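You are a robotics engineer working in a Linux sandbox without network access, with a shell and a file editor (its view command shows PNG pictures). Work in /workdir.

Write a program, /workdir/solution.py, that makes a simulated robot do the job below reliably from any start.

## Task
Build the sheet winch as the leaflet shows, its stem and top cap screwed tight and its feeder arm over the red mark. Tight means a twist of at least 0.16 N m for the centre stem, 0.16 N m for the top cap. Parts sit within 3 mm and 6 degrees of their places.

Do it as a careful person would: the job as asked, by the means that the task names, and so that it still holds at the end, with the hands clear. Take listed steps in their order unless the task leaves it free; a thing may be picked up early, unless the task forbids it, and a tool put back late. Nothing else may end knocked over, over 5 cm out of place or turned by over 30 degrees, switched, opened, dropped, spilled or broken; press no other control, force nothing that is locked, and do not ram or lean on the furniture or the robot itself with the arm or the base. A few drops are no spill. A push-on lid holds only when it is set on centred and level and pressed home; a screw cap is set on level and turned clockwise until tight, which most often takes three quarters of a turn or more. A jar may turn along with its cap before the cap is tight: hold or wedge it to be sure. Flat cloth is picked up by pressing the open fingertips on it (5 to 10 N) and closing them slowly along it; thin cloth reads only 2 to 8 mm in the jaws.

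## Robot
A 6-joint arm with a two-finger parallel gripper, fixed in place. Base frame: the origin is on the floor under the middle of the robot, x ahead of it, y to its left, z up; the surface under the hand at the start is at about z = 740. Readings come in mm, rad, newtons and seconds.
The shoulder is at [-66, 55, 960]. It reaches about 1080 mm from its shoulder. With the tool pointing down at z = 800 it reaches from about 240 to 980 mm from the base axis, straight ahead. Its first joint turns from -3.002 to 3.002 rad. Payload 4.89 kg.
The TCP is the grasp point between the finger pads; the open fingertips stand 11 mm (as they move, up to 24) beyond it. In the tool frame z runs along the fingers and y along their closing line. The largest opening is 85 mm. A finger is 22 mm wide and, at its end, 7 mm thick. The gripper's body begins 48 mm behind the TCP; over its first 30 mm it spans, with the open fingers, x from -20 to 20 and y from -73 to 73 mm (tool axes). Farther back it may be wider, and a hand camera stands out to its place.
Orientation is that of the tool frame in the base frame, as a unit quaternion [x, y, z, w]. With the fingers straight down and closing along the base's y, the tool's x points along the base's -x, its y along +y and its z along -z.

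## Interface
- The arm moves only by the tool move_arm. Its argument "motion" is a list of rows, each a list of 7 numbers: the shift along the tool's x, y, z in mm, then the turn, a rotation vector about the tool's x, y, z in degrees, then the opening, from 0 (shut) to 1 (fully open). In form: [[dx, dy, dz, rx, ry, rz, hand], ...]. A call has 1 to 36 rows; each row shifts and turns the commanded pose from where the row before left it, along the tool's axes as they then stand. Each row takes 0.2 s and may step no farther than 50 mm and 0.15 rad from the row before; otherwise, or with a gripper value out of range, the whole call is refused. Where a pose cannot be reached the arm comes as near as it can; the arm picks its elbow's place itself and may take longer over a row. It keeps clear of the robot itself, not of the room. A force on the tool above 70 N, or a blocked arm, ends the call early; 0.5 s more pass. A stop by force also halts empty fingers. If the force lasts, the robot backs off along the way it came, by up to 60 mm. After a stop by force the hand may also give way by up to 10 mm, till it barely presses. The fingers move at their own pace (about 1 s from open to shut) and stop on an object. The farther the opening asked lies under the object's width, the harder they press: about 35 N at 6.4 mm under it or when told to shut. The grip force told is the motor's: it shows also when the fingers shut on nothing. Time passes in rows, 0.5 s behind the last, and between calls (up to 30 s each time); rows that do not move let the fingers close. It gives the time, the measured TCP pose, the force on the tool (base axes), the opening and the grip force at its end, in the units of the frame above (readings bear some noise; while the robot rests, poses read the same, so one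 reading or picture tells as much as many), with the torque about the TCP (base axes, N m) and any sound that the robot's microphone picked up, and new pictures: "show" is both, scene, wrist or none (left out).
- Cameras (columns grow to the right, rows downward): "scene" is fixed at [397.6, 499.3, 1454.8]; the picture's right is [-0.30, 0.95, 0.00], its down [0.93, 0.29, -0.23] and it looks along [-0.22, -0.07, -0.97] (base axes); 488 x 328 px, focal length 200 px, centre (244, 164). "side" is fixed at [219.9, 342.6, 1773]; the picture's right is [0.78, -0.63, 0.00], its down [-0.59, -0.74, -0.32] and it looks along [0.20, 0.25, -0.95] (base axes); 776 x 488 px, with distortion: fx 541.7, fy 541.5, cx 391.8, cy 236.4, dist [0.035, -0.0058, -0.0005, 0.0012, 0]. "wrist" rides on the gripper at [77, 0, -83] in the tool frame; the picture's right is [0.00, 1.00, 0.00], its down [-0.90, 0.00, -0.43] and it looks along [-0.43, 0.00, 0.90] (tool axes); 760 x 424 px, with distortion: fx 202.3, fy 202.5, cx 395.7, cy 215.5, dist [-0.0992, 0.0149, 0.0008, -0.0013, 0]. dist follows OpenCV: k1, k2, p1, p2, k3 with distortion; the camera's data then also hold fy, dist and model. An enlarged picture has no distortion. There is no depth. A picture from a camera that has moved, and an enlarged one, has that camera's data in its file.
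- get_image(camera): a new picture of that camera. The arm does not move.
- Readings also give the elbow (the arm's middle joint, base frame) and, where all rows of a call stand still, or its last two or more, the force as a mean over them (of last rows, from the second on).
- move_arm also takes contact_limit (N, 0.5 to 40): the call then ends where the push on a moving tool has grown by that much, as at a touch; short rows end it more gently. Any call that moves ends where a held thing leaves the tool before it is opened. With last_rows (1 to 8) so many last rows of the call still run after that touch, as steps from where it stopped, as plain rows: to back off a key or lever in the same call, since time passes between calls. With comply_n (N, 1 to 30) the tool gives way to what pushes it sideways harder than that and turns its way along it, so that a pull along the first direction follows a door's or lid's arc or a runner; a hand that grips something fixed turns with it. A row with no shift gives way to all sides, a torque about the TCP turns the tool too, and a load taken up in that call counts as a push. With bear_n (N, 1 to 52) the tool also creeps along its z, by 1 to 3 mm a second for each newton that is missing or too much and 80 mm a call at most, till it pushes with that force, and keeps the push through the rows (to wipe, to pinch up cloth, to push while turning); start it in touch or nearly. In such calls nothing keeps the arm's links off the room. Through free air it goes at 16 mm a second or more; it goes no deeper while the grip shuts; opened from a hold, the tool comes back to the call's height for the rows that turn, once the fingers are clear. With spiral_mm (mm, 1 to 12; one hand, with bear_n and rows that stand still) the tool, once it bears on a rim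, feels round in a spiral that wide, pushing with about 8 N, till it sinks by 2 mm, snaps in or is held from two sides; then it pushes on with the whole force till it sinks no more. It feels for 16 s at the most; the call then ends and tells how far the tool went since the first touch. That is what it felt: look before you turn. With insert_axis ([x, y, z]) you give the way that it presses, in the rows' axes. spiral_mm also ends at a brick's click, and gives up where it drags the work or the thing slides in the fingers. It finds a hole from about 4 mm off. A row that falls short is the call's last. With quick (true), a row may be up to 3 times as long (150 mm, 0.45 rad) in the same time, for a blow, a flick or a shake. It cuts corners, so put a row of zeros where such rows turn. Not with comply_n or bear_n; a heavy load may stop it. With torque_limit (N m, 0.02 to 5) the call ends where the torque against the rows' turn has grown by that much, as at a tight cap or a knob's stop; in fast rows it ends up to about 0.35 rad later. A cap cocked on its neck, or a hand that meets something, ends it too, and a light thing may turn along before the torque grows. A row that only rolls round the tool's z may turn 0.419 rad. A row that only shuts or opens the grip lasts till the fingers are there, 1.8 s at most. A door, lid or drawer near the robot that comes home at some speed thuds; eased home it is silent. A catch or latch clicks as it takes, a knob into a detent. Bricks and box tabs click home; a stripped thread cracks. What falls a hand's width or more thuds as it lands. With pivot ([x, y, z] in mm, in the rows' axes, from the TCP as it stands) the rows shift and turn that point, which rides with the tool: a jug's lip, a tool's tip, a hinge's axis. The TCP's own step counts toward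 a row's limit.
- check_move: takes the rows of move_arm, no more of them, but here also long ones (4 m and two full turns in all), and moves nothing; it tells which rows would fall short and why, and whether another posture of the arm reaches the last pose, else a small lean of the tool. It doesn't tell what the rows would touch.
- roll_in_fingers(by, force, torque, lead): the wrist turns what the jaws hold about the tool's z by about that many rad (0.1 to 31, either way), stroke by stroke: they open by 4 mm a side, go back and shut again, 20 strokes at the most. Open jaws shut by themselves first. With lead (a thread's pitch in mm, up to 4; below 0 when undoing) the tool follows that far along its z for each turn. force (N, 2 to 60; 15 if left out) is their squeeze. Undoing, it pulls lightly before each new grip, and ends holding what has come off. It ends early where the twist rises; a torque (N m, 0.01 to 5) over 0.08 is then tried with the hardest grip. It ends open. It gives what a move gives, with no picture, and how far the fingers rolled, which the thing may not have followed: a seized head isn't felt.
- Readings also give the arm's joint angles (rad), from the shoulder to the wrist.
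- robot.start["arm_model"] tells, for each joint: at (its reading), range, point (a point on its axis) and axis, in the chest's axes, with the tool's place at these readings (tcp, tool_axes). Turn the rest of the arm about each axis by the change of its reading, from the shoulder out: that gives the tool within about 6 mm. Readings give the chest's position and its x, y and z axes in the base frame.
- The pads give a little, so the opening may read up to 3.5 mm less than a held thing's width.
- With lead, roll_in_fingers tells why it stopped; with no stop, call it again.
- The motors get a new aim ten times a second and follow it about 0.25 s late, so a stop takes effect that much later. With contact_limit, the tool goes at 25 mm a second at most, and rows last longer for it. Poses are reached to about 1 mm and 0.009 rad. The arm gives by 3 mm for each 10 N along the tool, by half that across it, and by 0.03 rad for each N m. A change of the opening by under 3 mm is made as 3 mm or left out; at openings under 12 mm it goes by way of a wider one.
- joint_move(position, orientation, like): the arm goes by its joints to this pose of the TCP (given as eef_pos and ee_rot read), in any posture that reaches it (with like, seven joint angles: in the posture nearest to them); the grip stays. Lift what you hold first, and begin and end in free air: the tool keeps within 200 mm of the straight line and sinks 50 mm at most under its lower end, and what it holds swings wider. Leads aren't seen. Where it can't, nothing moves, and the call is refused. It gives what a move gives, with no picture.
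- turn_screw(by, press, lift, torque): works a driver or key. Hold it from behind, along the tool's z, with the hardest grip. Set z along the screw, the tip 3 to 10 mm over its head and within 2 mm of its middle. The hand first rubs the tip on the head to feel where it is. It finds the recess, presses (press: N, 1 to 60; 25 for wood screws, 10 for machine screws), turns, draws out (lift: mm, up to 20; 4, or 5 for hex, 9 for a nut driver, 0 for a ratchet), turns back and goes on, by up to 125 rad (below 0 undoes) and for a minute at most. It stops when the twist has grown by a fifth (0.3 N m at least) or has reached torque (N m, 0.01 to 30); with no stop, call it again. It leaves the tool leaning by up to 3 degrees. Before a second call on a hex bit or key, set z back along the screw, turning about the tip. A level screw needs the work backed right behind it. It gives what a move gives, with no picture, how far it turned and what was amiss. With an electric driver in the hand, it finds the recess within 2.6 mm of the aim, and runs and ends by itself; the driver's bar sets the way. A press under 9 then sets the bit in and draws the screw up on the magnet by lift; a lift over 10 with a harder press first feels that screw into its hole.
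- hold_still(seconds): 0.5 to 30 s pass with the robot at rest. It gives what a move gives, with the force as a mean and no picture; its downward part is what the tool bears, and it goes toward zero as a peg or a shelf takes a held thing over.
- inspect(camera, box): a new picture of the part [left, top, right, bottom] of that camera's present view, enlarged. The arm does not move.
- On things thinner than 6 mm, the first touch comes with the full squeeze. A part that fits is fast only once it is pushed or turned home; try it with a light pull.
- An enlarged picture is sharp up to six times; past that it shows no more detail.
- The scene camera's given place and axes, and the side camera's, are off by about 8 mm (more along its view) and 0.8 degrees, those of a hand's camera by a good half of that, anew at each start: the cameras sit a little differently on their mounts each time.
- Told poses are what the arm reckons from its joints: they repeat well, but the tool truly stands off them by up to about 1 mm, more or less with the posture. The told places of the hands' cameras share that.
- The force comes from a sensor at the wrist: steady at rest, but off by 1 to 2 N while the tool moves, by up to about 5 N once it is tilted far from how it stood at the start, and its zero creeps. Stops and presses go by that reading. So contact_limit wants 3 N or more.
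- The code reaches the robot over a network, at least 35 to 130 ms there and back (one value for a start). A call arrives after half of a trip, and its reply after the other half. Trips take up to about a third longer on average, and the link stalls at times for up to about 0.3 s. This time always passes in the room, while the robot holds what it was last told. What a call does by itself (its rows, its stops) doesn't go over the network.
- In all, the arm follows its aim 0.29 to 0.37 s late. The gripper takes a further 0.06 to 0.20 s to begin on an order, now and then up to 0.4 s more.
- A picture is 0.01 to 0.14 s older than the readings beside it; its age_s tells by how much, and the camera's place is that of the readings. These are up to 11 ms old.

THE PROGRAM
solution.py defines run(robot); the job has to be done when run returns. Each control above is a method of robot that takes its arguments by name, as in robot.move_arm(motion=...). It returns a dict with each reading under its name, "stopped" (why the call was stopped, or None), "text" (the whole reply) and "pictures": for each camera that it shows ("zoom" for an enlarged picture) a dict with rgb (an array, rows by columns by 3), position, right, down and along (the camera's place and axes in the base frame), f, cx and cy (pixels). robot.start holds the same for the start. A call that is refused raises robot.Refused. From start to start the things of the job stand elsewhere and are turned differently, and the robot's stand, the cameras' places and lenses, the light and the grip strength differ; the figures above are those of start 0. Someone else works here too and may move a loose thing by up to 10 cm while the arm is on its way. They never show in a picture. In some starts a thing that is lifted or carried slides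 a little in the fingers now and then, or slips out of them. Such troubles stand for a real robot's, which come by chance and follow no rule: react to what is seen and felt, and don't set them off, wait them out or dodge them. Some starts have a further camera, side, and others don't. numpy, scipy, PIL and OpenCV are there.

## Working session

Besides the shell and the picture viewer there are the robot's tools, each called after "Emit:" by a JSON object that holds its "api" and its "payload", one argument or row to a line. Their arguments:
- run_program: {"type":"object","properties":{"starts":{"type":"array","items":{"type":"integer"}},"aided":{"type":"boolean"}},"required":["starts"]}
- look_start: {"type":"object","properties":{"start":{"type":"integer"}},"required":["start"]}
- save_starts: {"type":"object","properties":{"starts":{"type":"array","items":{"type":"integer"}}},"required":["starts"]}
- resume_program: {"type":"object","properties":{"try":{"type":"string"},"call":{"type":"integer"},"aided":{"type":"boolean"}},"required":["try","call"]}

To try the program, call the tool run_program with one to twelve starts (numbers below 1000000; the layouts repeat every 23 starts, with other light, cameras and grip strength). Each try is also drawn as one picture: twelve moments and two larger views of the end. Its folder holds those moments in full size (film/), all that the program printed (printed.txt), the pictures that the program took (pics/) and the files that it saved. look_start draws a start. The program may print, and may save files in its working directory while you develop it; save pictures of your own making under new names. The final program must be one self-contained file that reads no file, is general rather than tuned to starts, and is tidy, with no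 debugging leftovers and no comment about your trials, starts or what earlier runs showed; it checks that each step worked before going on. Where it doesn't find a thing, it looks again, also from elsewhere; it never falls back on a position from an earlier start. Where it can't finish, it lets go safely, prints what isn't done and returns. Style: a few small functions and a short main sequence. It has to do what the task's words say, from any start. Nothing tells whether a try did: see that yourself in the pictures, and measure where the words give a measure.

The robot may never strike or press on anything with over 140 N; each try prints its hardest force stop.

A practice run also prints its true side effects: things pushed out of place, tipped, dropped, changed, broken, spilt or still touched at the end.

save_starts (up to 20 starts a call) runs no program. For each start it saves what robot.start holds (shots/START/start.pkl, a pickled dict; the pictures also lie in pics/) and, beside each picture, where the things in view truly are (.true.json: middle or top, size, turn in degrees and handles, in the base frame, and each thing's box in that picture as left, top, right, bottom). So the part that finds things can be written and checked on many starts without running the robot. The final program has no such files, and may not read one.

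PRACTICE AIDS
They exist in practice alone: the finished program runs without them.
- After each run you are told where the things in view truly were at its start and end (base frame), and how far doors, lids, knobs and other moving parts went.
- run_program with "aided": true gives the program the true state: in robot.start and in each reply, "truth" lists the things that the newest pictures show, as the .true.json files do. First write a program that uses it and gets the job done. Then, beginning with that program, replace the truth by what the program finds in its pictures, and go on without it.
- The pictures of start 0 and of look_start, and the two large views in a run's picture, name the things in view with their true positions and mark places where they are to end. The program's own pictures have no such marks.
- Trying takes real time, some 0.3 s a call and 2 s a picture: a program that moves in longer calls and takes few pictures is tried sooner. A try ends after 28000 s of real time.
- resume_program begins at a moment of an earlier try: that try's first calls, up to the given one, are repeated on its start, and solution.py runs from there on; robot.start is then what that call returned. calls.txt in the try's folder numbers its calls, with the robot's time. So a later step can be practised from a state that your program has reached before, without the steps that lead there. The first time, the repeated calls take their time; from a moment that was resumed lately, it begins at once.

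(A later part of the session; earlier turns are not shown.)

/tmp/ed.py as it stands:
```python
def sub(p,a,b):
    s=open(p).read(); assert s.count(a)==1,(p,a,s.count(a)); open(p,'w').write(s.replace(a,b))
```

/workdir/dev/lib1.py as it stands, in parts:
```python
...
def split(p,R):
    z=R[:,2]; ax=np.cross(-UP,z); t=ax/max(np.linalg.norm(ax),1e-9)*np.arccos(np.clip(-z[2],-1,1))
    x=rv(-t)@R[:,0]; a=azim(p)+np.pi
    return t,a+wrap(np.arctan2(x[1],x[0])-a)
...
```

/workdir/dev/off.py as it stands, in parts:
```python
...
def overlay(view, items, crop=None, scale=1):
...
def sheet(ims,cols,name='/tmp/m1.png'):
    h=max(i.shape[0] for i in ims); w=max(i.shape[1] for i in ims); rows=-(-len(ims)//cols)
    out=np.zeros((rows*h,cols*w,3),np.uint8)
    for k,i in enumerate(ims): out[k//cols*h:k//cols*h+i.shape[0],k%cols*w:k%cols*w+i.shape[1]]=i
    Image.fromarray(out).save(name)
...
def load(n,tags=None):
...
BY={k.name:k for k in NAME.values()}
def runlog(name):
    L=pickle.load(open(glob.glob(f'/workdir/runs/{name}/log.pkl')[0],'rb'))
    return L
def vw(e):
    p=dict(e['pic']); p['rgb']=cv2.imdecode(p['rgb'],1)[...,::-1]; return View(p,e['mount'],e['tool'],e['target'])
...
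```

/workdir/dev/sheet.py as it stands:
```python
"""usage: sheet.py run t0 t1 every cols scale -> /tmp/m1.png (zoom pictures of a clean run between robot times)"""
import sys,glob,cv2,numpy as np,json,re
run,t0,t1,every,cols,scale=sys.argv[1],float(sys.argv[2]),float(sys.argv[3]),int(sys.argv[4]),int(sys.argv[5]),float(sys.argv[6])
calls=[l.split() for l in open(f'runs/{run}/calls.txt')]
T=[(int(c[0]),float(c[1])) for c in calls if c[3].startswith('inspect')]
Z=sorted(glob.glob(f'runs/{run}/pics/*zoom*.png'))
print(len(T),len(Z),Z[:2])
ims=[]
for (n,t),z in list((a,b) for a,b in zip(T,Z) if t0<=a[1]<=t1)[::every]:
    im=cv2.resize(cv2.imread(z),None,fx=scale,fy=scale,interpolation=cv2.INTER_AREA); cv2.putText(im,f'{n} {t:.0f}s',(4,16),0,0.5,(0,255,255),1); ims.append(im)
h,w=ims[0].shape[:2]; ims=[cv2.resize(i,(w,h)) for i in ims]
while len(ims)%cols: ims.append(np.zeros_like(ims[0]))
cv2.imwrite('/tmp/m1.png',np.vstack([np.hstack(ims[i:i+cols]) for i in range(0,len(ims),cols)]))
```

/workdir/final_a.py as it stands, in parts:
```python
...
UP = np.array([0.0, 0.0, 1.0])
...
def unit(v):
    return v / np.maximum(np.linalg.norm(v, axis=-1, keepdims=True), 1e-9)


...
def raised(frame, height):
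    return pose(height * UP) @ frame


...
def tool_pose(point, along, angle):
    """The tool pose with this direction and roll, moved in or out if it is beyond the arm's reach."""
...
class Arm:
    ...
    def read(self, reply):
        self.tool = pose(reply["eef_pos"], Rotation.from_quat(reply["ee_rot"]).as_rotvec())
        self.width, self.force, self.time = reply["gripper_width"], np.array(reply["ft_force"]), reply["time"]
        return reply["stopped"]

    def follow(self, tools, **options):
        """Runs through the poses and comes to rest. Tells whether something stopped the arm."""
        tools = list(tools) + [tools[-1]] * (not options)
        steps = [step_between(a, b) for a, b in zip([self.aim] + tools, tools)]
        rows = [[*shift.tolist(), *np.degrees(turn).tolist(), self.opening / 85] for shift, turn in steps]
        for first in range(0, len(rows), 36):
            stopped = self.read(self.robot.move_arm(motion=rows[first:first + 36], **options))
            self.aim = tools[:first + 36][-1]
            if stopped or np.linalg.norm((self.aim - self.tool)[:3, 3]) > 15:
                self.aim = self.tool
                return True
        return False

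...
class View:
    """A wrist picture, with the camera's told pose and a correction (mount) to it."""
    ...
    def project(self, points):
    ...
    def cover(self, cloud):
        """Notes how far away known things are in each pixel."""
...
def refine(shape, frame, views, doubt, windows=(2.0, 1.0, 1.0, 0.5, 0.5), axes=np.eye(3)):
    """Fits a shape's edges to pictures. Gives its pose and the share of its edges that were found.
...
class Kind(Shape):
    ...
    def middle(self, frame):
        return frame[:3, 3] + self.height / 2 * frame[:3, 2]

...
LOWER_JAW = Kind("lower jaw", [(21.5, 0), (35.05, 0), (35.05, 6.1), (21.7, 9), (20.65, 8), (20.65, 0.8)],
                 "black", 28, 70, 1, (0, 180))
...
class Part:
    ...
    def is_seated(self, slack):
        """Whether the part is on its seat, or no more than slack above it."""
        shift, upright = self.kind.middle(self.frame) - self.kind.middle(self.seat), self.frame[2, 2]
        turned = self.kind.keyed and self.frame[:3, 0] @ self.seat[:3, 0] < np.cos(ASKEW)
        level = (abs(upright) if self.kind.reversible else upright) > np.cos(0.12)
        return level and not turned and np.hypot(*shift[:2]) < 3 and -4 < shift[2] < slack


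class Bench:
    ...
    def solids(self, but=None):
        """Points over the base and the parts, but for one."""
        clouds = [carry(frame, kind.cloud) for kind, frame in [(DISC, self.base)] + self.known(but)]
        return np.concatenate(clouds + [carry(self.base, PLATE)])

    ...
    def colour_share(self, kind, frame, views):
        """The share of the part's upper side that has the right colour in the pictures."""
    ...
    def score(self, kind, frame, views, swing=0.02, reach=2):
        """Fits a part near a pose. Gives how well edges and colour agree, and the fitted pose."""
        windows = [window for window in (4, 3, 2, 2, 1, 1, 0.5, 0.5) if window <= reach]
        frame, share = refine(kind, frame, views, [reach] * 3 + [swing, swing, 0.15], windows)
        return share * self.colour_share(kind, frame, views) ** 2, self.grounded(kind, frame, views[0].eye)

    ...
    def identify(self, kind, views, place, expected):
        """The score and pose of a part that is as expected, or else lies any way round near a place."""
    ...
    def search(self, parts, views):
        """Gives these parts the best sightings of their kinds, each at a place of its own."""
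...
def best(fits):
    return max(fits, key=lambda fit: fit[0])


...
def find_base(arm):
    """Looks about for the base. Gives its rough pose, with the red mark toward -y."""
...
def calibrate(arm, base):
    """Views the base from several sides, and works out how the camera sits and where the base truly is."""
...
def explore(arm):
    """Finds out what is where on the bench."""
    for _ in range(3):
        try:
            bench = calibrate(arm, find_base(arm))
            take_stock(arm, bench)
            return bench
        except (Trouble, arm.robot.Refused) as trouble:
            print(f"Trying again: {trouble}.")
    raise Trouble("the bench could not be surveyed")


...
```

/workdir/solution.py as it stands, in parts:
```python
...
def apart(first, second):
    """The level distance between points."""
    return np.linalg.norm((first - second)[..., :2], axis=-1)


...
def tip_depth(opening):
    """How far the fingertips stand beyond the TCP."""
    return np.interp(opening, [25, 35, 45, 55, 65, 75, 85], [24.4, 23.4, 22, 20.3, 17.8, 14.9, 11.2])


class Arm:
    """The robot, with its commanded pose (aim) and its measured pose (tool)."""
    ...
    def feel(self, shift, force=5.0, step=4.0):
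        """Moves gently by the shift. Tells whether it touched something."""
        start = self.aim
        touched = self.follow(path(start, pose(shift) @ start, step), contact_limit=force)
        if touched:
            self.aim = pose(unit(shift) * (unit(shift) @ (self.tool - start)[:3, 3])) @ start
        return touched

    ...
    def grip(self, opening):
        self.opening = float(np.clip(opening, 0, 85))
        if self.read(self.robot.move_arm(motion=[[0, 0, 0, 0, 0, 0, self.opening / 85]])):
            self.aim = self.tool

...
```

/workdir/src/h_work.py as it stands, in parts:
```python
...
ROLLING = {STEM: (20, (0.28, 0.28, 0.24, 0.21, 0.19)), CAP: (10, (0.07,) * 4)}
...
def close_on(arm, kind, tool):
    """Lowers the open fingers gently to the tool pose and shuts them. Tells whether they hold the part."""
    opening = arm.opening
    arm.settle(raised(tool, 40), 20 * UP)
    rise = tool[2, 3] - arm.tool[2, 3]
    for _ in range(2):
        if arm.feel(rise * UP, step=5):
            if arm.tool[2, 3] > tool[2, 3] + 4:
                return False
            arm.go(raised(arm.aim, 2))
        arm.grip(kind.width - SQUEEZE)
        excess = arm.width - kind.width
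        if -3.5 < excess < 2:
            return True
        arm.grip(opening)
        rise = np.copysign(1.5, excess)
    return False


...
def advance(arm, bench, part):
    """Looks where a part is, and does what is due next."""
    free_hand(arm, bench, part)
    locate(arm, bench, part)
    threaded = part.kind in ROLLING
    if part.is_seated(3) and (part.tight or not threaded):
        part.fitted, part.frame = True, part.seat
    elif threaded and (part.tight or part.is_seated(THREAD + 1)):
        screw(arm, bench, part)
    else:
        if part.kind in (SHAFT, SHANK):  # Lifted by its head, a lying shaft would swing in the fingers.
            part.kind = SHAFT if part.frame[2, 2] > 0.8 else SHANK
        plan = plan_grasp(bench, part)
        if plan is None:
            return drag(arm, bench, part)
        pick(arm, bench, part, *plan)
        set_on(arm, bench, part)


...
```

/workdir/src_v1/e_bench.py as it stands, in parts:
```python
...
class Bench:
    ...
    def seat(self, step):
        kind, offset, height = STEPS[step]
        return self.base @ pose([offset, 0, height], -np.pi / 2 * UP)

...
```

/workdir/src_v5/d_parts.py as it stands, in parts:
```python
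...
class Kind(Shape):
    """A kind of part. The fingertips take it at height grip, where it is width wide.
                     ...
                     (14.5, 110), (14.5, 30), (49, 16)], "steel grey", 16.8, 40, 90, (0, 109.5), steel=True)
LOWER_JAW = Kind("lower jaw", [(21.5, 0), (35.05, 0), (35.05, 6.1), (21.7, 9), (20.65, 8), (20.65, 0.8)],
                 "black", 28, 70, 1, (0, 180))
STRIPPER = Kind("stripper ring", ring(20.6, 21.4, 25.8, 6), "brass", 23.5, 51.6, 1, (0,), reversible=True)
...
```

```bash
cd /workdir && cat > dev/replay.py <<'EOF'
exec(open('dev/off.py').read())
class Replay:
    def __init__(s,run):
        s.run=run; s.Z=sorted(glob.glob(f'runs/{run}/pics/*_zoom.png'),key=lambda f:int(f.split('/')[-1].split('_')[0])); s.k=0; s.mount=np.zeros(6); s.aim=tool_pose([400,400,1080],-UP,0)
    def go(s,*a,**k): pass
    def view(s,n,target):
        f=n if isinstance(n,str) else f'runs/{s.run}/pics/{n:03d}_zoom.png'
        p=json.load(open(f[:-3]+'json')); p['rgb']=cv2.imread(f)[...,::-1]; return View(p,s.mount,None,np.array(target,float))
    def look(s,point,span): s.k+=1; return s.view(s.Z[s.k-1],point)
    def bench(s):
        b=calibrate(s,find_base(s)); b.outline=np.float32([[-2000,-2000],[2000,-2000],[2000,2000],[-2000,2000]]); return b
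EOF
cat > dev/t48.py <<'EOF'
exec(open('dev/replay.py').read())
r=Replay('038_start44'); b=r.bench(); print(b.base[:3,3],r.mount)
for p in b.parts[:11]: p.frame,p.fitted=p.seat,True
part=b.parts[11]; k=part.kind; mid=k.middle(part.seat); ims=[]
for a in (395,414,433):
    V=[r.view(a,mid),r.view(a+2,mid)]
    for v in V: v.cover(b.solids())
    for lift in (0,4,8):
        s,F=b.score(k,raised(part.seat,lift),V); print(a,lift,'%.2f'%s,k.middle(F)-mid,'tilt %.1f'%np.degrees(np.arccos(F[2,2])),'share %.2f'%refine(k,F,V,[.01]*6,(0.5,))[1],'col %.2f'%b.colour_share(k,F,V))
    s,F=b.identify(k,V,part.seat[:3,3],part.seat); print(' ident %.2f'%s,k.middle(F)-mid,'tilt %.1f'%np.degrees(np.arccos(F[2,2])))
    if a==395: ims+=[overlay(v,[(k,X)],(mid,50,320),2) for X in (part.seat,F) for v in V]+[overlay(v,[],(mid,50,320),2) for v in V]
sheet(ims,4)
EOF
OMP_NUM_THREADS=1 python3 dev/t48.py
```

```text
[374.79 460.12 762.  ] [-0.07 -3.75  7.87 -0.   -0.01  0.  ]Traceback (most recent call last):
  File "/workdir/dev/t48.py", line 6, in <module>
    V=[r.view(a,mid),r.view(a+2,mid)]
       ~~~~~~^^^^^^^
  File "<string>", line 8, in view
FileNotFoundError: [Errno 2] No such file or directory: 'runs/038_start44/pics/395_zoom.json'
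```

View /tmp/m1.png

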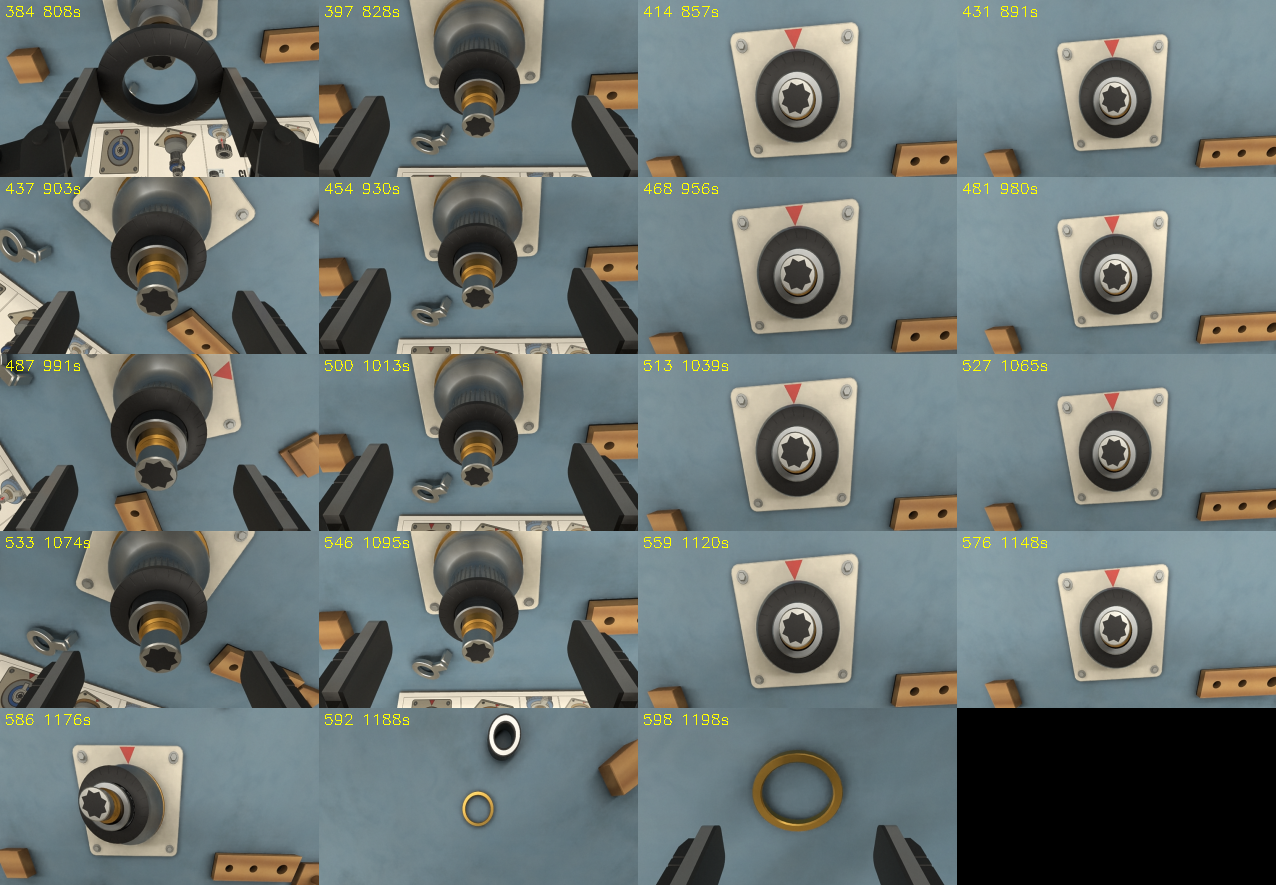

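```bash
cd /workdir && python3 - <<'EOF'
exec(open('/tmp/ed.py').read())
sub('dev/replay.py',"f=n if isinstance(n,str) else f'runs/{s.run}/pics/{n:03d}_zoom.png'","f=n if isinstance(n,str) else s.Z[[int(l.split()[0]) for l in open(f'runs/{s.run}/calls.txt') if 'inspect' in l].index(n)]")
EOF
OMP_NUM_THREADS=1 python3 dev/t48.py
```

```text
[374.79 460.12 762.  ] [-0.07 -3.75  7.87 -0.   -0.01  0.  ]
395 0 0.36 [-0.49  0.2   1.67] tilt 0.4 share 0.36 col 1.00
395 4 0.52 [-0.49  0.21  3.06] tilt 2.0 share 0.57 col 0.97
395 8 0.53 [-0.46  0.21  3.38] tilt 2.2 share 0.60 col 0.96
 ident 0.85 [-0.46  0.21  3.38] tilt 2.2
414 0 0.36 [-0.34  0.06  1.84] tilt 1.0 share 0.36 col 1.00
414 4 0.56 [-0.46  0.19  3.97] tilt 2.6 share 0.65 col 0.96
414 8 0.61 [-0.46  0.2   4.29] tilt 3.0 share 0.67 col 0.96
 ident 0.98 [-0.46  0.2   4.29] tilt 3.0
433 0 0.33 [0.12 0.48 1.98] tilt 1.3 share 0.32 col 1.00
433 4 0.59 [0.22 0.56 4.51] tilt 2.9 share 0.66 col 0.96
433 8 0.61 [0.23 0.56 4.66] tilt 3.1 share 0.67 col 0.96
 ident 0.98 [0.23 0.56 4.66] tilt 3.1
```

View /tmp/m1.png

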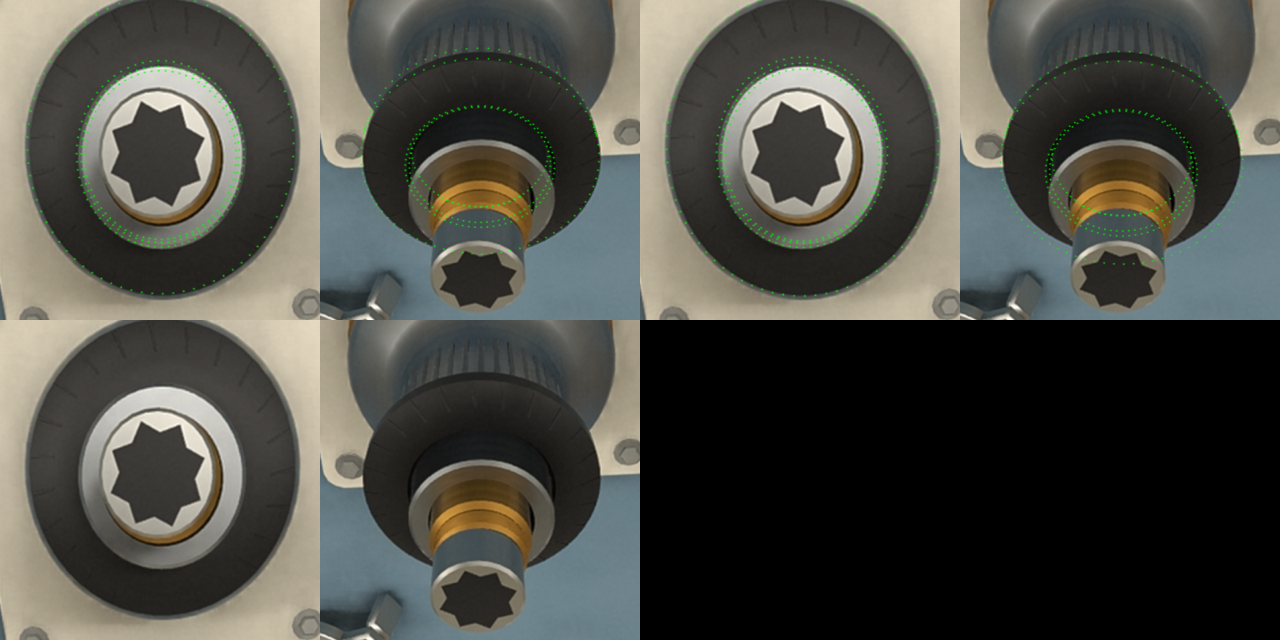

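```bash
cd /workdir && cat > /tmp/w.py <<'EOF'
import glob,re,collections
import numpy as np
np.set_printoptions(suppress=True,linewidth=200)
W=collections.defaultdict(list)
for f in glob.glob('runs/0[23]*_start*/log.txt')+glob.glob('runs/01[89]*_start*/log.txt'):
    L=open(f).read().split('\n')
    for a,b in zip(L,L[1:]):
        m=re.search(r'ident (.*) exp \[(.*?)\] ([\d.]+) tilt (\d+) true-est \[(.*?)\]',a)
        if m and ('== ' in b or 'swing' in b):
            d=np.array(m.group(5).split(),float); W[m.group(1)].append((-d[2],np.hypot(*d[:2]),float(m.group(3)),min(int(m.group(4)),180-int(m.group(4)))))
for k,v in W.items():
    v=np.array(v); print(f'{k:14}',len(v),'dz',np.percentile(v[:,0],[0,10,50,90,100]).round(1),'xy',np.percentile(v[:,1],[50,100]).round(1),'score',np.percentile(v[:,2],[0,10,50]).round(2),'tilt',v[:,3].max())
EOF
python3 /tmp/w.py
```

```text
gear pin       60 dz [0.4 1.  1.7 2.3 3. ] xy [0.9 1.8] score [1.12 1.3  1.37] tilt 1.0
gear           60 dz [-0.4  0.2  0.7  1.3  2.3] xy [0.9 2.2] score [0.94 1.06 1.21] tilt 1.0
centre stem    27 dz [-0.1  0.1  0.6  1.1  1.2] xy [0.9 1.9] score [0.75 0.88 0.95] tilt 0.0
main shaft     24 dz [0.3 0.9 1.6 2.  2.2] xy [1.  2.2] score [0.81 0.9  1.23] tilt 2.0
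drum washer    24 dz [0.2 0.6 1.2 1.6 2. ] xy [0.9 2. ] score [0.82 0.93 1.02] tilt 1.0
bearing        46 dz [-0.3  0.   1.1  1.6  2.2] xy [0.7 1.8] score [0.46 0.52 0.76] tilt 1.0
red spacer     23 dz [-0.7 -0.1  0.7  1.8  2.5] xy [1.  1.9] score [0.54 0.58 0.67] tilt 1.0
drum           23 dz [-0.4  0.   0.4  0.9  1.2] xy [0.9 1.2] score [0.98 1.03 1.11] tilt 0.0
lower jaw      23 dz [0.5 0.7 1.1 1.6 1.7] xy [0.9 1.8] score [0.92 1.01 1.11] tilt 1.0
stripper ring  23 dz [-0.6 -0.4  0.2  0.7  0.9] xy [0.8 1.8] score [0.98 1.02 1.1 ] tilt 1.0
upper jaw      23 dz [-0.2 -0.1  0.4  0.9  1.1] xy [1.  1.9] score [0.97 1.   1.09] tilt 1.0
feeder arm     22 dz [0.1 0.5 0.9 1.8 1.9] xy [1.  1.8] score [0.96 0.99 1.08] tilt 2.0
top cap        9 dz [0.6 0.6 0.9 1.2 1.4] xy [0.8 1.3] score [1.   1.   1.09] tilt 1.0
```

```bash
cd /workdir && cat > dev/t49.py <<'EOF'
exec(open('dev/off.py').read())
ims=[]
for run in ('037_start21','037_start32','033_start9'):
    L=runlog(run)
    idx=[i for i,e in enumerate(L) if 'ident' in e and e['ident'][0]=='lower jaw']
    for i in (idx[0],idx[-1]):
        e=L[i]; F=e['ident'][4]; v=vw(e); mid=LOWER_JAW.middle(F)
        c=mid+28*unit((v.eye-mid)*[1,1,0])
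        ims+=[overlay(v,[(LOWER_JAW,F)],(c,16,310),6),overlay(v,[],(c,16,310),6)]
sheet([np.uint8(255*(i/255)**0.6) for i in ims],4)
EOF
OMP_NUM_THREADS=1 python3 dev/t49.py
```

```text
(no output)
```

View /tmp/m1.png

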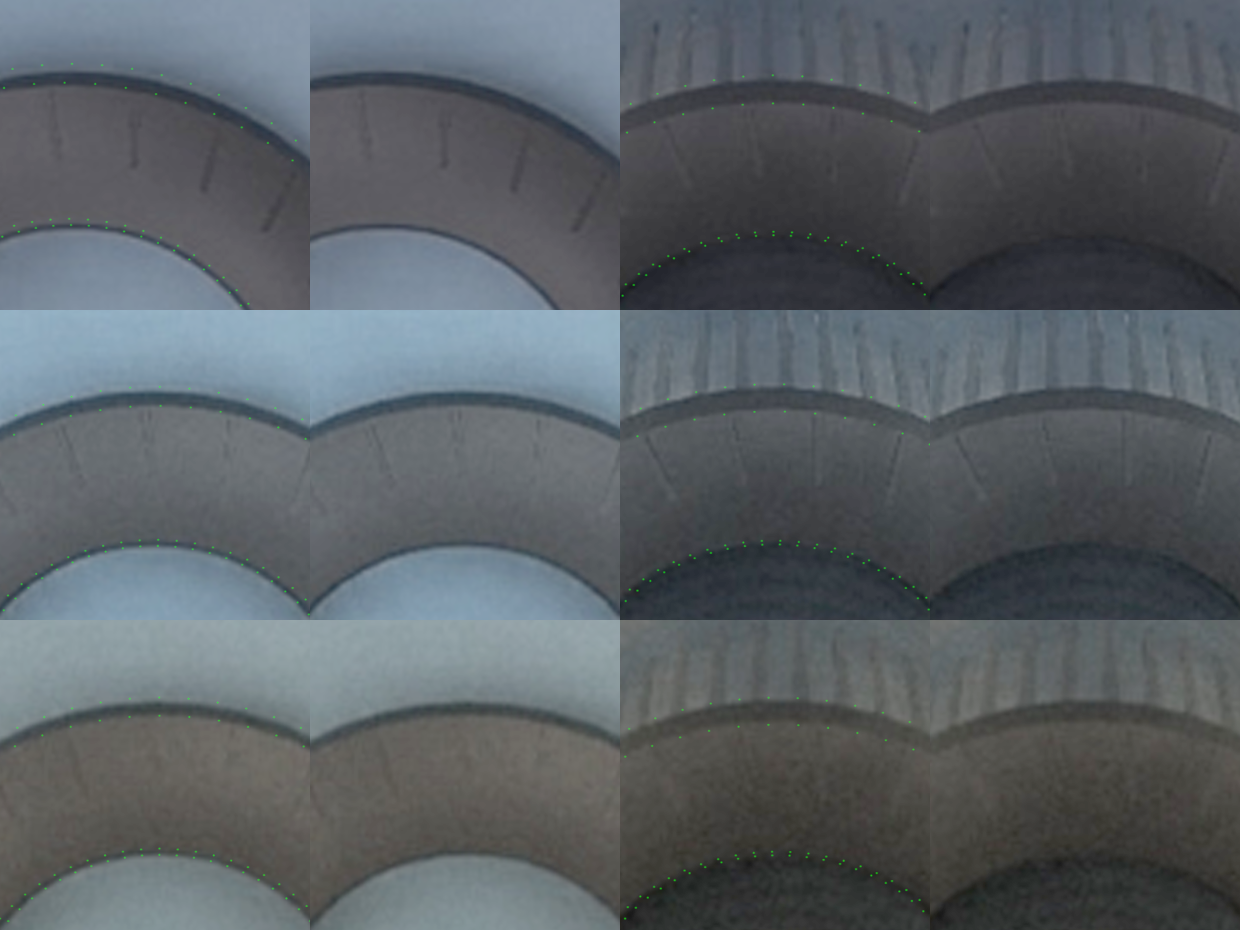

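```bash
cd /workdir && python3 - <<'EOF'
exec(open('/tmp/ed.py').read())
sub('src/d_parts.py','''Kind("lower jaw", [(21.5, 0), (35.05, 0), (35.05, 6.1), (21.7, 9), (20.65, 8), (20.65, 0.8)],
                 "black", 28, 70, 1, (0, 180))''','''Kind("lower jaw", [(21.5, 0), (34.1, 0), (35.05, 1), (35.05, 6.1), (21.7, 9), (20.65, 8), (20.65, 0.8)],
                 "black", 28, 70, 1, (0, 180))''')
EOF
cat > dev/t50.py <<'EOF'
exec(open('dev/replay.py').read())
from multiprocessing import Pool
def job(run):
    r=Replay(run); b=r.bench(); N=[int(l.split()[0]) for l in open(f'runs/{run}/calls.txt') if 'inspect' in l]; j=0; out=[]; pics=[]
    for n in N[r.k+12:]:
        if j>15 or not (n+2 in N and n+4 in N): continue
        part=b.parts[j]; k=part.kind; mid=k.middle(part.seat)
        V=[r.view(n+2,mid),r.view(n+4,mid)]
        if max(np.linalg.norm(v.project(mid[None])[0]-[380,212]) for v in V)>45: continue
        for v in V: v.cover(b.solids())
        s,F=best(b.score(k,raised(part.seat,lift),V) for lift in (0,4,8))
        dz=(k.middle(F)-mid)[2]
        if s>0.28 and dz<(4.5 if k in ROLLING else 7): out.append(dz); pics.append(n+2); part.frame=part.seat; j+=1
    return run,r.mount[:3].copy(),np.array(out),pics
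if __name__=='__main__':
    with Pool(2) as p:
        R=p.map(job,[f[5:] for f in sorted(glob.glob('runs/038_start*'))],1)
    for run,m,o,_ in R: print(run[4:],m.round(1),o.round(1))
    pickle.dump(R,open('/tmp/seat38.pkl','wb'))
EOF
OMP_NUM_THREADS=1 timeout 570 python3 dev/t50.py
```

```text
start35 [-4.7  2.5 -2.2] [1.6 1.  0.7 1.4 0.8 0.3 0.9 1.6 0.6 1.2 0.5 0.8 0.4 0.3 0.5 0.9]
start36 [-2.  -0.1  2.4] [ 1.1  0.7  0.1  0.6  0.6 -0.2  1.1  1.3  2.3  1.4  0.2  0.3  0.4  0.4 -0.2  0.8]
start37 [ 1.9 -0.2 -0.4] [ 0.3  0.7 -0.3 -0.   0.5 -0.5  0.3  0.8  0.5  0.2 -0.4 -0.4 -0.5 -0.1 -0.8  0.3]
start38 [1.8 2.  0.5] [ 2.1  0.9  0.5  0.6  0.5 -0.4  1.3  1.4  0.4  0.8  0.5  0.3  0.2  0.3 -0.1  0.9]
start39 [-1.7  1.1 -3.3] [ 1.2  2.   1.4  1.1  0.8  0.1  0.7  0.3  2.2  1.2  0.6  0.3 -0.1  0.4 -0.4  1.1]
start40 [2.5 1.2 2.2] [ 0.9  1.   0.6  0.3  0.2 -0.6  0.5 -0.2  1.5  0.5  0.3  0.1 -0.4  0.  -0.   0.6]
start41 [ 4.4 -1.9 -4.7] [1.2 1.  0.4 0.4 0.6 0.1 0.9 1.  1.5 0.1 0.3 0.3]
start42 [-0.  -0.6 -4.6] [ 0.3  0.8  0.1  0.4  0.2 -0.3  0.8  1.3  0.4  0.9  0.2 -0.  -0.3  0.1 -0.8  0.7]
start43 [-0.2  1.  -3.2] [ 1.3  1.5  0.7  0.4  0.8  0.2  1.1  0.7  0.4  1.2  0.4  0.6 -0.1  0.5 -0.1  1.1]
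start44 [-0.1 -3.8  7.9] [ 1.   0.1  0.4  0.8  0.4 -0.2  0.9  1.6  0.7  0.7  0.3  3.3  0.   0.2 -0.3  0.8]
start51 [-1.3 -0.3  4.4] [ 1.2  1.5  0.8  0.8  1.2  0.1  1.2  1.6  0.4  2.4  0.5  0.5  0.2  0.8 -0.1  0.9]
start55 [-3.7  2.5  3.6] [ 1.4  1.9  1.4  1.7  1.   0.4  2.3  0.7  0.6  1.8  0.8  1.1  0.4  0.9 -0.   1.6]
```

```bash
cd /workdir && cat src/[a-y]_*.py > /tmp/base.py && cat > /tmp/probe.py <<'EOF'

def run(robot):
    np.set_printoptions(suppress=True,precision=2)
    arm=Arm(robot); print(arm.tool, arm.width)
    arm.opening=84
    t=arm.feel(-40*UP,step=5); print(t,arm.tool[:3,3],arm.force)
    for k in range(4):
        arm.grip(58); print('shut',arm.width,arm.tool[:3,3],arm.force,arm.time); arm.look(np.array([375,460,855.]),60)
        arm.grip(84); print('open',arm.width,arm.tool[:3,3],arm.time)
        t=arm.feel(-1.5*UP,step=5); print(t,arm.tool[:3,3],arm.force)
EOF
cat /tmp/base.py /tmp/probe.py > solution.py
```

```text
(no output)
```

Emit:
{"api": "resume_program", "payload": {
  "try": "runs/038_start44",
  "call": 404
}}

```text
start 44: the program crashed; ended at 840 s after 0 calls; force stops 0; side effects: none; picture: runs/039_start44/film.png
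truly, at the start (base frame, mm): gear pin middle [218.0, 618.0, 754.0], turned 104.0 degrees; winch gear middle [488.0, 569.0, 747.0], turned -115.0 degrees; gear pin middle [292.0, 765.0, 754.0], turned 83.0 degrees; winch gear middle [116.0, 581.0, 747.0], turned -69.0 degrees; main shaft middle [250.0, 725.0, 807.0], turned -46.0 degrees; drum washer middle [166.0, 450.0, 756.0], turned -21.0 degrees; roller bearing middle [302.0, 572.0, 750.0], turned -136.0 degrees; roller bearing middle [13.0, 563.0, 750.0], turned 105.0 degrees; bearing spacer middle [259.0, 900.0, 746.0], turned -124.0 degrees; ribbed drum middle [798.0, 396.0, 795.0], turned 44.0 degrees; lower jaw middle [326.0, 186.0, 744.0], turned 16.0 degrees; stripper ring middle [656.0, 160.0, 743.0], turned -78.0 degrees; upper jaw middle [262.0, 300.0, 745.0], turned -102.0 degrees; feeder arm middle [561.0, 525.0, 744.0], turned -101.0 degrees; centre stem middle [70.0, 785.0, 760.0], turned -174.0 degrees; top cap middle [567.0, 192.0, 749.0], turned -70.0 degrees
truly, at the end (base frame, mm): gear pin middle [396.0, 439.0, 767.0], turned 0.0 degrees; winch gear middle [354.0, 480.0, 769.0], turned -175.0 degrees; gear pin middle [354.0, 480.0, 766.0], turned 38.0 degrees; winch gear middle [396.0, 439.0, 769.0], turned -159.0 degrees; main shaft middle [375.0, 459.0, 837.0], turned -76.0 degrees; drum washer middle [375.0, 460.0, 790.0], turned -37.0 degrees; roller bearing middle [374.0, 460.0, 802.0], turned -151.0 degrees; roller bearing middle [375.0, 460.0, 834.0], turned 58.0 degrees; bearing spacer middle [375.0, 459.0, 818.0], turned -155.0 degrees; ribbed drum middle [375.0, 460.0, 818.0], turned 72.0 degrees; lower jaw middle [375.0, 460.0, 854.0], turned 45.0 degrees; stripper ring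 middle [656.0, 160.0, 743.0], turned -78.0 degrees; upper jaw middle [262.0, 300.0, 745.0], turned -102.0 degrees; feeder arm middle [561.0, 525.0, 744.0], turned -101.0 degrees; centre stem middle [375.0, 460.0, 825.0], turned 148.0 degrees; top cap middle [567.0, 192.0, 749.0], turned -70.0 degrees
Traceback (most recent call last):
  File "solution.py", line 1503, in run
    arm=Arm(robot); print(arm.tool, arm.width)
  File "solution.py", line 183, in __init__
    self.lens = View(robot.start["pictures"]["wrist"], self.mount, self.tool)
                     ~~~~~~~~~~~~~~~~~~~~~~~^^^^^^^^^
KeyError: 'wrist'
```

```bash
cd /workdir && cat > /tmp/probe.py <<'EOF'

def run(robot):
    np.set_printoptions(suppress=True,precision=2)
    robot.start['pictures']=robot.get_image(camera='wrist')['pictures']
    arm=Arm(robot); print(arm.tool, arm.width)
    arm.opening=84
    t=arm.feel(-40*UP,step=5); print(t,arm.tool[:3,3],arm.force)
    for k in range(4):
        arm.grip(58); print('shut',arm.width,arm.tool[:3,3],arm.force,arm.time)
        arm.grip(84); print('open',arm.width,arm.tool[:3,3],arm.time)
        t=arm.feel(-1.5*UP,step=5); print(t,arm.tool[:3,3],arm.force)
EOF
cat /tmp/base.py /tmp/probe.py > solution.py
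```

```text
(no output)
```

Emit:
{"api": "resume_program", "payload": {
  "try": "runs/038_start44",
  "call": 404
}}

```text
start 44: the program ran to its end; ended at 861 s after 14 calls; force stops 0; side effects: none; picture: runs/040_start44/film.png
truly, at the start (base frame, mm): gear pin middle [218.0, 618.0, 754.0], turned 104.0 degrees; winch gear middle [488.0, 569.0, 747.0], turned -115.0 degrees; gear pin middle [292.0, 765.0, 754.0], turned 83.0 degrees; winch gear middle [116.0, 581.0, 747.0], turned -69.0 degrees; main shaft middle [250.0, 725.0, 807.0], turned -46.0 degrees; drum washer middle [166.0, 450.0, 756.0], turned -21.0 degrees; roller bearing middle [302.0, 572.0, 750.0], turned -136.0 degrees; roller bearing middle [13.0, 563.0, 750.0], turned 105.0 degrees; bearing spacer middle [259.0, 900.0, 746.0], turned -124.0 degrees; ribbed drum middle [798.0, 396.0, 795.0], turned 44.0 degrees; lower jaw middle [326.0, 186.0, 744.0], turned 16.0 degrees; stripper ring middle [656.0, 160.0, 743.0], turned -78.0 degrees; upper jaw middle [262.0, 300.0, 745.0], turned -102.0 degrees; feeder arm middle [561.0, 525.0, 744.0], turned -101.0 degrees; centre stem middle [70.0, 785.0, 760.0], turned -174.0 degrees; top cap middle [567.0, 192.0, 749.0], turned -70.0 degrees
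truly, at the end (base frame, mm): main shaft middle [375.0, 459.0, 837.0], turned -76.0 degrees; ribbed drum middle [375.0, 460.0, 818.0], turned 72.0 degrees; lower jaw middle [375.0, 461.0, 854.0], turned 48.0 degrees; stripper ring middle [656.0, 160.0, 743.0], turned -78.0 degrees; upper jaw middle [262.0, 300.0, 745.0], turned -102.0 degrees; feeder arm middle [561.0, 525.0, 744.0], turned -101.0 degrees; centre stem middle [375.0, 460.0, 825.0], turned 148.0 degrees; top cap middle [567.0, 192.0, 749.0], turned -70.0 degrees; washer rest middle [166.0, 450.0, 747.0], turned -21.0 degrees; arm rest middle [597.0, 371.0, 752.0], turned -45.0 degrees; pin stand middle [284.0, 690.0, 749.0], turned -46.0 degrees; winch leaflet middle [589.0, 744.0, 873.0], turned -48.0 degrees; stem peg middle [212.0, 792.0, 756.0], turned -45.0 degrees
[[ -0.71  -0.71   0.02 375.2 ]
 [ -0.71   0.71   0.03 460.9 ]
 [ -0.04   0.    -1.   910.3 ]
 [  0.     0.     0.     1.  ]] 85.0
False [375.  460.9 871.2] [ 0.  -0.2  0.1]
shut 59.8 [375.6 461.2 875.5] [ 0.3 -0.6  9.5] 844.8
open 84.0 [375.5 461.4 876.4] 847.2
False [374.6 461.3 869.8] [0.4 0.1 0.2]
shut 64.0 [376.7 459.9 874.2] [ 4.7 -5.5 10.1] 850.3
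open 84.0 [379.  457.9 877.3] 852.9
False [374.3 460.2 867.9] [ 0.   0.1 -0.5]
shut 70.0 [374.4 460.2 868. ] [0.2 0.  0.1] 855.2
open 84.0 [374.4 460.2 868. ] 856.6
False [374.5 460.2 866.3] [ 0.2 -0.2 -0.1]
shut 70.0 [374.5 460.2 866.4] [0.6 0.3 0.3] 858.8
open 84.0 [374.5 460.2 866.4] 860.2
False [374.5 460.4 865.4] [ 0.1  0.1 -0.5]
```

```bash
cd /workdir && cp final_a.py solution.py && python3 dev/sheet.py 038_start41 860 990 1 5 0.33; awk '$2>860 && $2<960' runs/038_start41/calls.txt | sed 's/ s / /; s/move_arm/m/; s/inspect/I/' | tr '\n' ';'
```

```text
680 680 ['runs/038_start41/pics/003_zoom.png', 'runs/038_start41/pics/006_zoom.png']
448 862.0 m;449 862.1 I;450 864.4 m;451 864.5 I;452 868.2 m;453 868.2 I;454 869.4 m;455 870.5 m;456 872.9 m;457 874.4 m;458 875.8 m;459 879.4 m;460 881.6 m;461 881.6 I;462 884.5 m;463 884.6 I;464 886.9 m;465 887.0 I;466 899.5 m;467 899.6 I;468 899.6 I;469 902.4 m;470 902.4 I;471 902.5 I;472 905.2 m;473 905.3 I;474 905.4 I;475 908.1 m;476 908.1 I;477 908.2 I;478 910.7 m;479 910.8 I;480 910.9 I;481 913.4 m;482 913.4 I;483 913.5 I;484 918.1 m;485 918.3 I;486 920.6 m;487 920.6 I;488 928.6 m;489 928.7 I;490 931.0 m;491 931.0 I;492 939.1 m;493 939.1 I;494 941.4 m;495 941.5 I;496 950.1 m;497 950.2 I;498 952.5 m;499 952.5 I;
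```

View /tmp/m1.png

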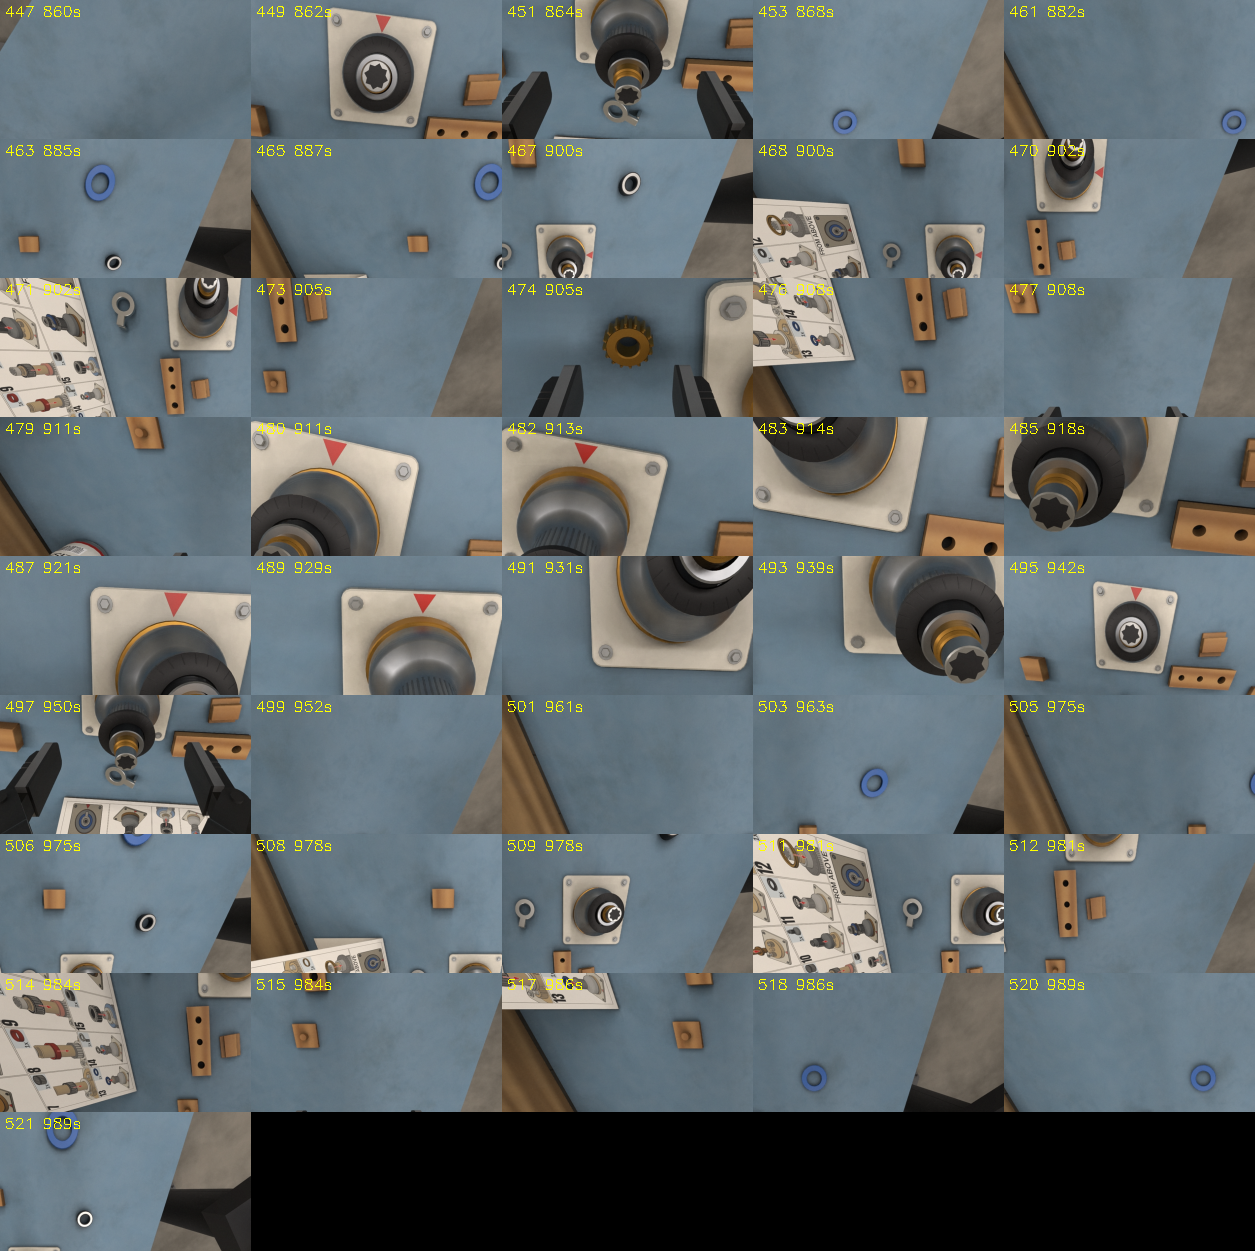

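```bash
cd /workdir && cat > dev/t51.py <<'EOF'
exec(open('dev/off.py').read())
import re
rows=[]
for f in sorted(glob.glob('runs/0[123]*_start*/log.txt')):
    run=f.split('/')[1]
    if 'def forced' in open(f'runs/{run}/solution.py').read(): continue
    T=open(f).read().split('\n'); k=None; ev=[]
    for i,l in enumerate(T):
        m=re.search(r'== \d+ (.*)',l)
        if m: k=m.group(1)
        if 'stopped on its way' in l and 'stop:' in T[i-1]:
            z=re.search(r' z ([\d.]+)',T[i-1]); ev.append((float(l[1:6]),k,float(z.group(1)) if z else 0,T[i-1][14:60]))
    if not ev: continue
    try: L=runlog(run)
    except Exception: continue
    for t,k,z,why in ev:
        after=[e for e in L if e['t']>=t]
        if not after: continue
        at=after[0]['target']
        ids=[e['ident'] for e in after if 'ident' in e and e['ident'][0]==k and e['ident'][3]>0.4]
        if ids: F=ids[0][4]; p=BY[k].middle(F); rows.append((k,round(z-740-tip_depth(BY[k].width)-BY[k].grip),round(apart(p,at)),round(np.degrees(np.arccos(abs(F[2,2])))),run))
        else: rows.append((k,round(z-740-tip_depth(BY[k].width)-BY[k].grip),9999,-1,run))
for r in sorted(rows,key=lambda r:r[1]): print(*r,end=' | ')
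EOF
OMP_NUM_THREADS=1 python3 dev/t51.py | sed 's/_start/_/g' | fold -w 220; head -c 900 dev/e10*
```

```text
# ---- forced drops: each part is let go once on its way, with this chance
DROP=dict(chance=1.0,done=set(),rng=None)
_set_on=set_on
def set_on(arm,bench,part):
    if DROP['rng'] is None: DROP['rng']=np.random.default_rng(int(bench.base[0,3]*100)+int(time.time()))
    rng=DROP['rng']; k=bench.parts.index(part)
    plan=plan_seating(bench.cloud(),part,arm.load.grasp,roll(arm.aim))
    if k in DROP['done'] or not plan or rng.random()>(0.5 if k<4 else DROP['chance']): return _set_on(arm,bench,part)
    DROP['done'].add(k); go=arm.go; goals=[]
    arm.go=lambda *g,**kw: goals.extend(g)
    travel(arm,bench,raised(plan[0]@arm.load.grasp,part.entry+15)); del arm.go
    tools=[t for a,b in zip([arm.aim]+goals,goals) for t in path(a,b)]
    steps=[step_between(a,b) for a,b in zip([arm.aim]+tools,tools)][:36]
    n=int(rng.integers(1,len(steps)+1))
    rows=[[*s.tolist(),*np.degrees(t).tolist(),Traceback (most recent call last):
  File "/workdir/dev/t51.py", line 22, in <module>
    else: rows.append((k,round(z-740-tip_depth(BY[k].width)-BY[k].grip),9999,-1,run))
                                               ~~^^^
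KeyError: None
```

```bash
cd /workdir && sed -i "s/if 'def forced' in open(f'runs\/{run}\/solution.py').read(): continue/if 'forced drops' in open(f'runs\/{run}\/solution.py').read(): continue/; s/if 'stopped on its way' in l and 'stop:' in T\[i-1\]:/if k and 'stopped on its way' in l and 'stop:' in T[i-1]:/" dev/t51.py && OMP_NUM_THREADS=1 python3 dev/t51.py | sed 's/_start/_/g' | fold -w 220
```

```text
/workdir/dev/t51.py:21: RuntimeWarning: invalid value encountered in arccos
  if ids: F=ids[0][4]; p=BY[k].middle(F); rows.append((k,round(z-740-tip_depth(BY[k].width)-BY[k].grip),round(apart(p,at)),round(np.degrees(np.arccos(abs(F[2,2])))),run))
Traceback (most recent call last):
  File "/workdir/dev/t51.py", line 21, in <module>
    if ids: F=ids[0][4]; p=BY[k].middle(F); rows.append((k,round(z-740-tip_depth(BY[k].width)-BY[k].grip),round(apart(p,at)),round(np.degrees(np.arccos(abs(F[2,2])))),run))
                                                                                                                             ~~~~~^^^^^^^^^^^^^^^^^^^^^^^^^^^^^^^^^^^^
ValueError: cannot convert float NaN to integer
```

```bash
cd /workdir && sed -i "s/np.arccos(abs(F\[2,2\]))/np.arccos(min(abs(F[2,2]),1))/" dev/t51.py && OMP_NUM_THREADS=1 python3 dev/t51.py | sed 's/_start/_/g' | fold -w 220; grep -l "floor" runs/*/printed.txt 2>/dev/null | head
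```

```text
drum 36 1 0 023_27 | stripper ring 36 1 1 033_18 | main shaft 39 2 2 033_13 | feeder arm 43 8 20 019_5 | gear pin 61 210 90 023_33 | drum 68 94 0 019_3 | stripper ring 105 81 20 033_18 | lower jaw 182 9999 -1 019_5 | dru
m washer 182 126 0 023_27 | lower jaw 185 107 0 019_5 | 
```

```bash
cd /workdir && python3 - <<'EOF'
exec(open('/tmp/ed.py').read())
p='src/h_work.py'
sub(p,'''    for _ in range(2):
        if arm.feel(rise * UP, step=5):''','''    for _ in range(3):
        if arm.feel(rise * UP, step=5):''')
sub(p,"if part.is_seated(3) and","if part.is_seated(4) and")
sub('dev/sheet.py',"Z=sorted(glob.glob(f'runs/{run}/pics/*zoom*.png'))","Z=sorted(glob.glob(f'runs/{run}/pics/*zoom*.png'),key=lambda f:int(f.split('/')[-1].split('_')[0]))")
EOF
cat src/[a-y]_*.py > solution.py && python3 -m py_compile solution.py && wc -l solution.py && awk 'length>120' solution.py | wc -l && cp solution.py final_b.py && diff final_a.py final_b.py
```

```text
1499 solution.py
0
605c605
< LOWER_JAW = Kind("lower jaw", [(21.5, 0), (35.05, 0), (35.05, 6.1), (21.7, 9), (20.65, 8), (20.65, 0.8)],
---
> LOWER_JAW = Kind("lower jaw", [(21.5, 0), (34.1, 0), (35.05, 1), (35.05, 6.1), (21.7, 9), (20.65, 8), (20.65, 0.8)],
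1290c1290
<     for _ in range(2):
---
>     for _ in range(3):
1441c1441
<     if part.is_seated(3) and (part.tight or not threaded):
---
>     if part.is_seated(4) and (part.tight or not threaded):
```

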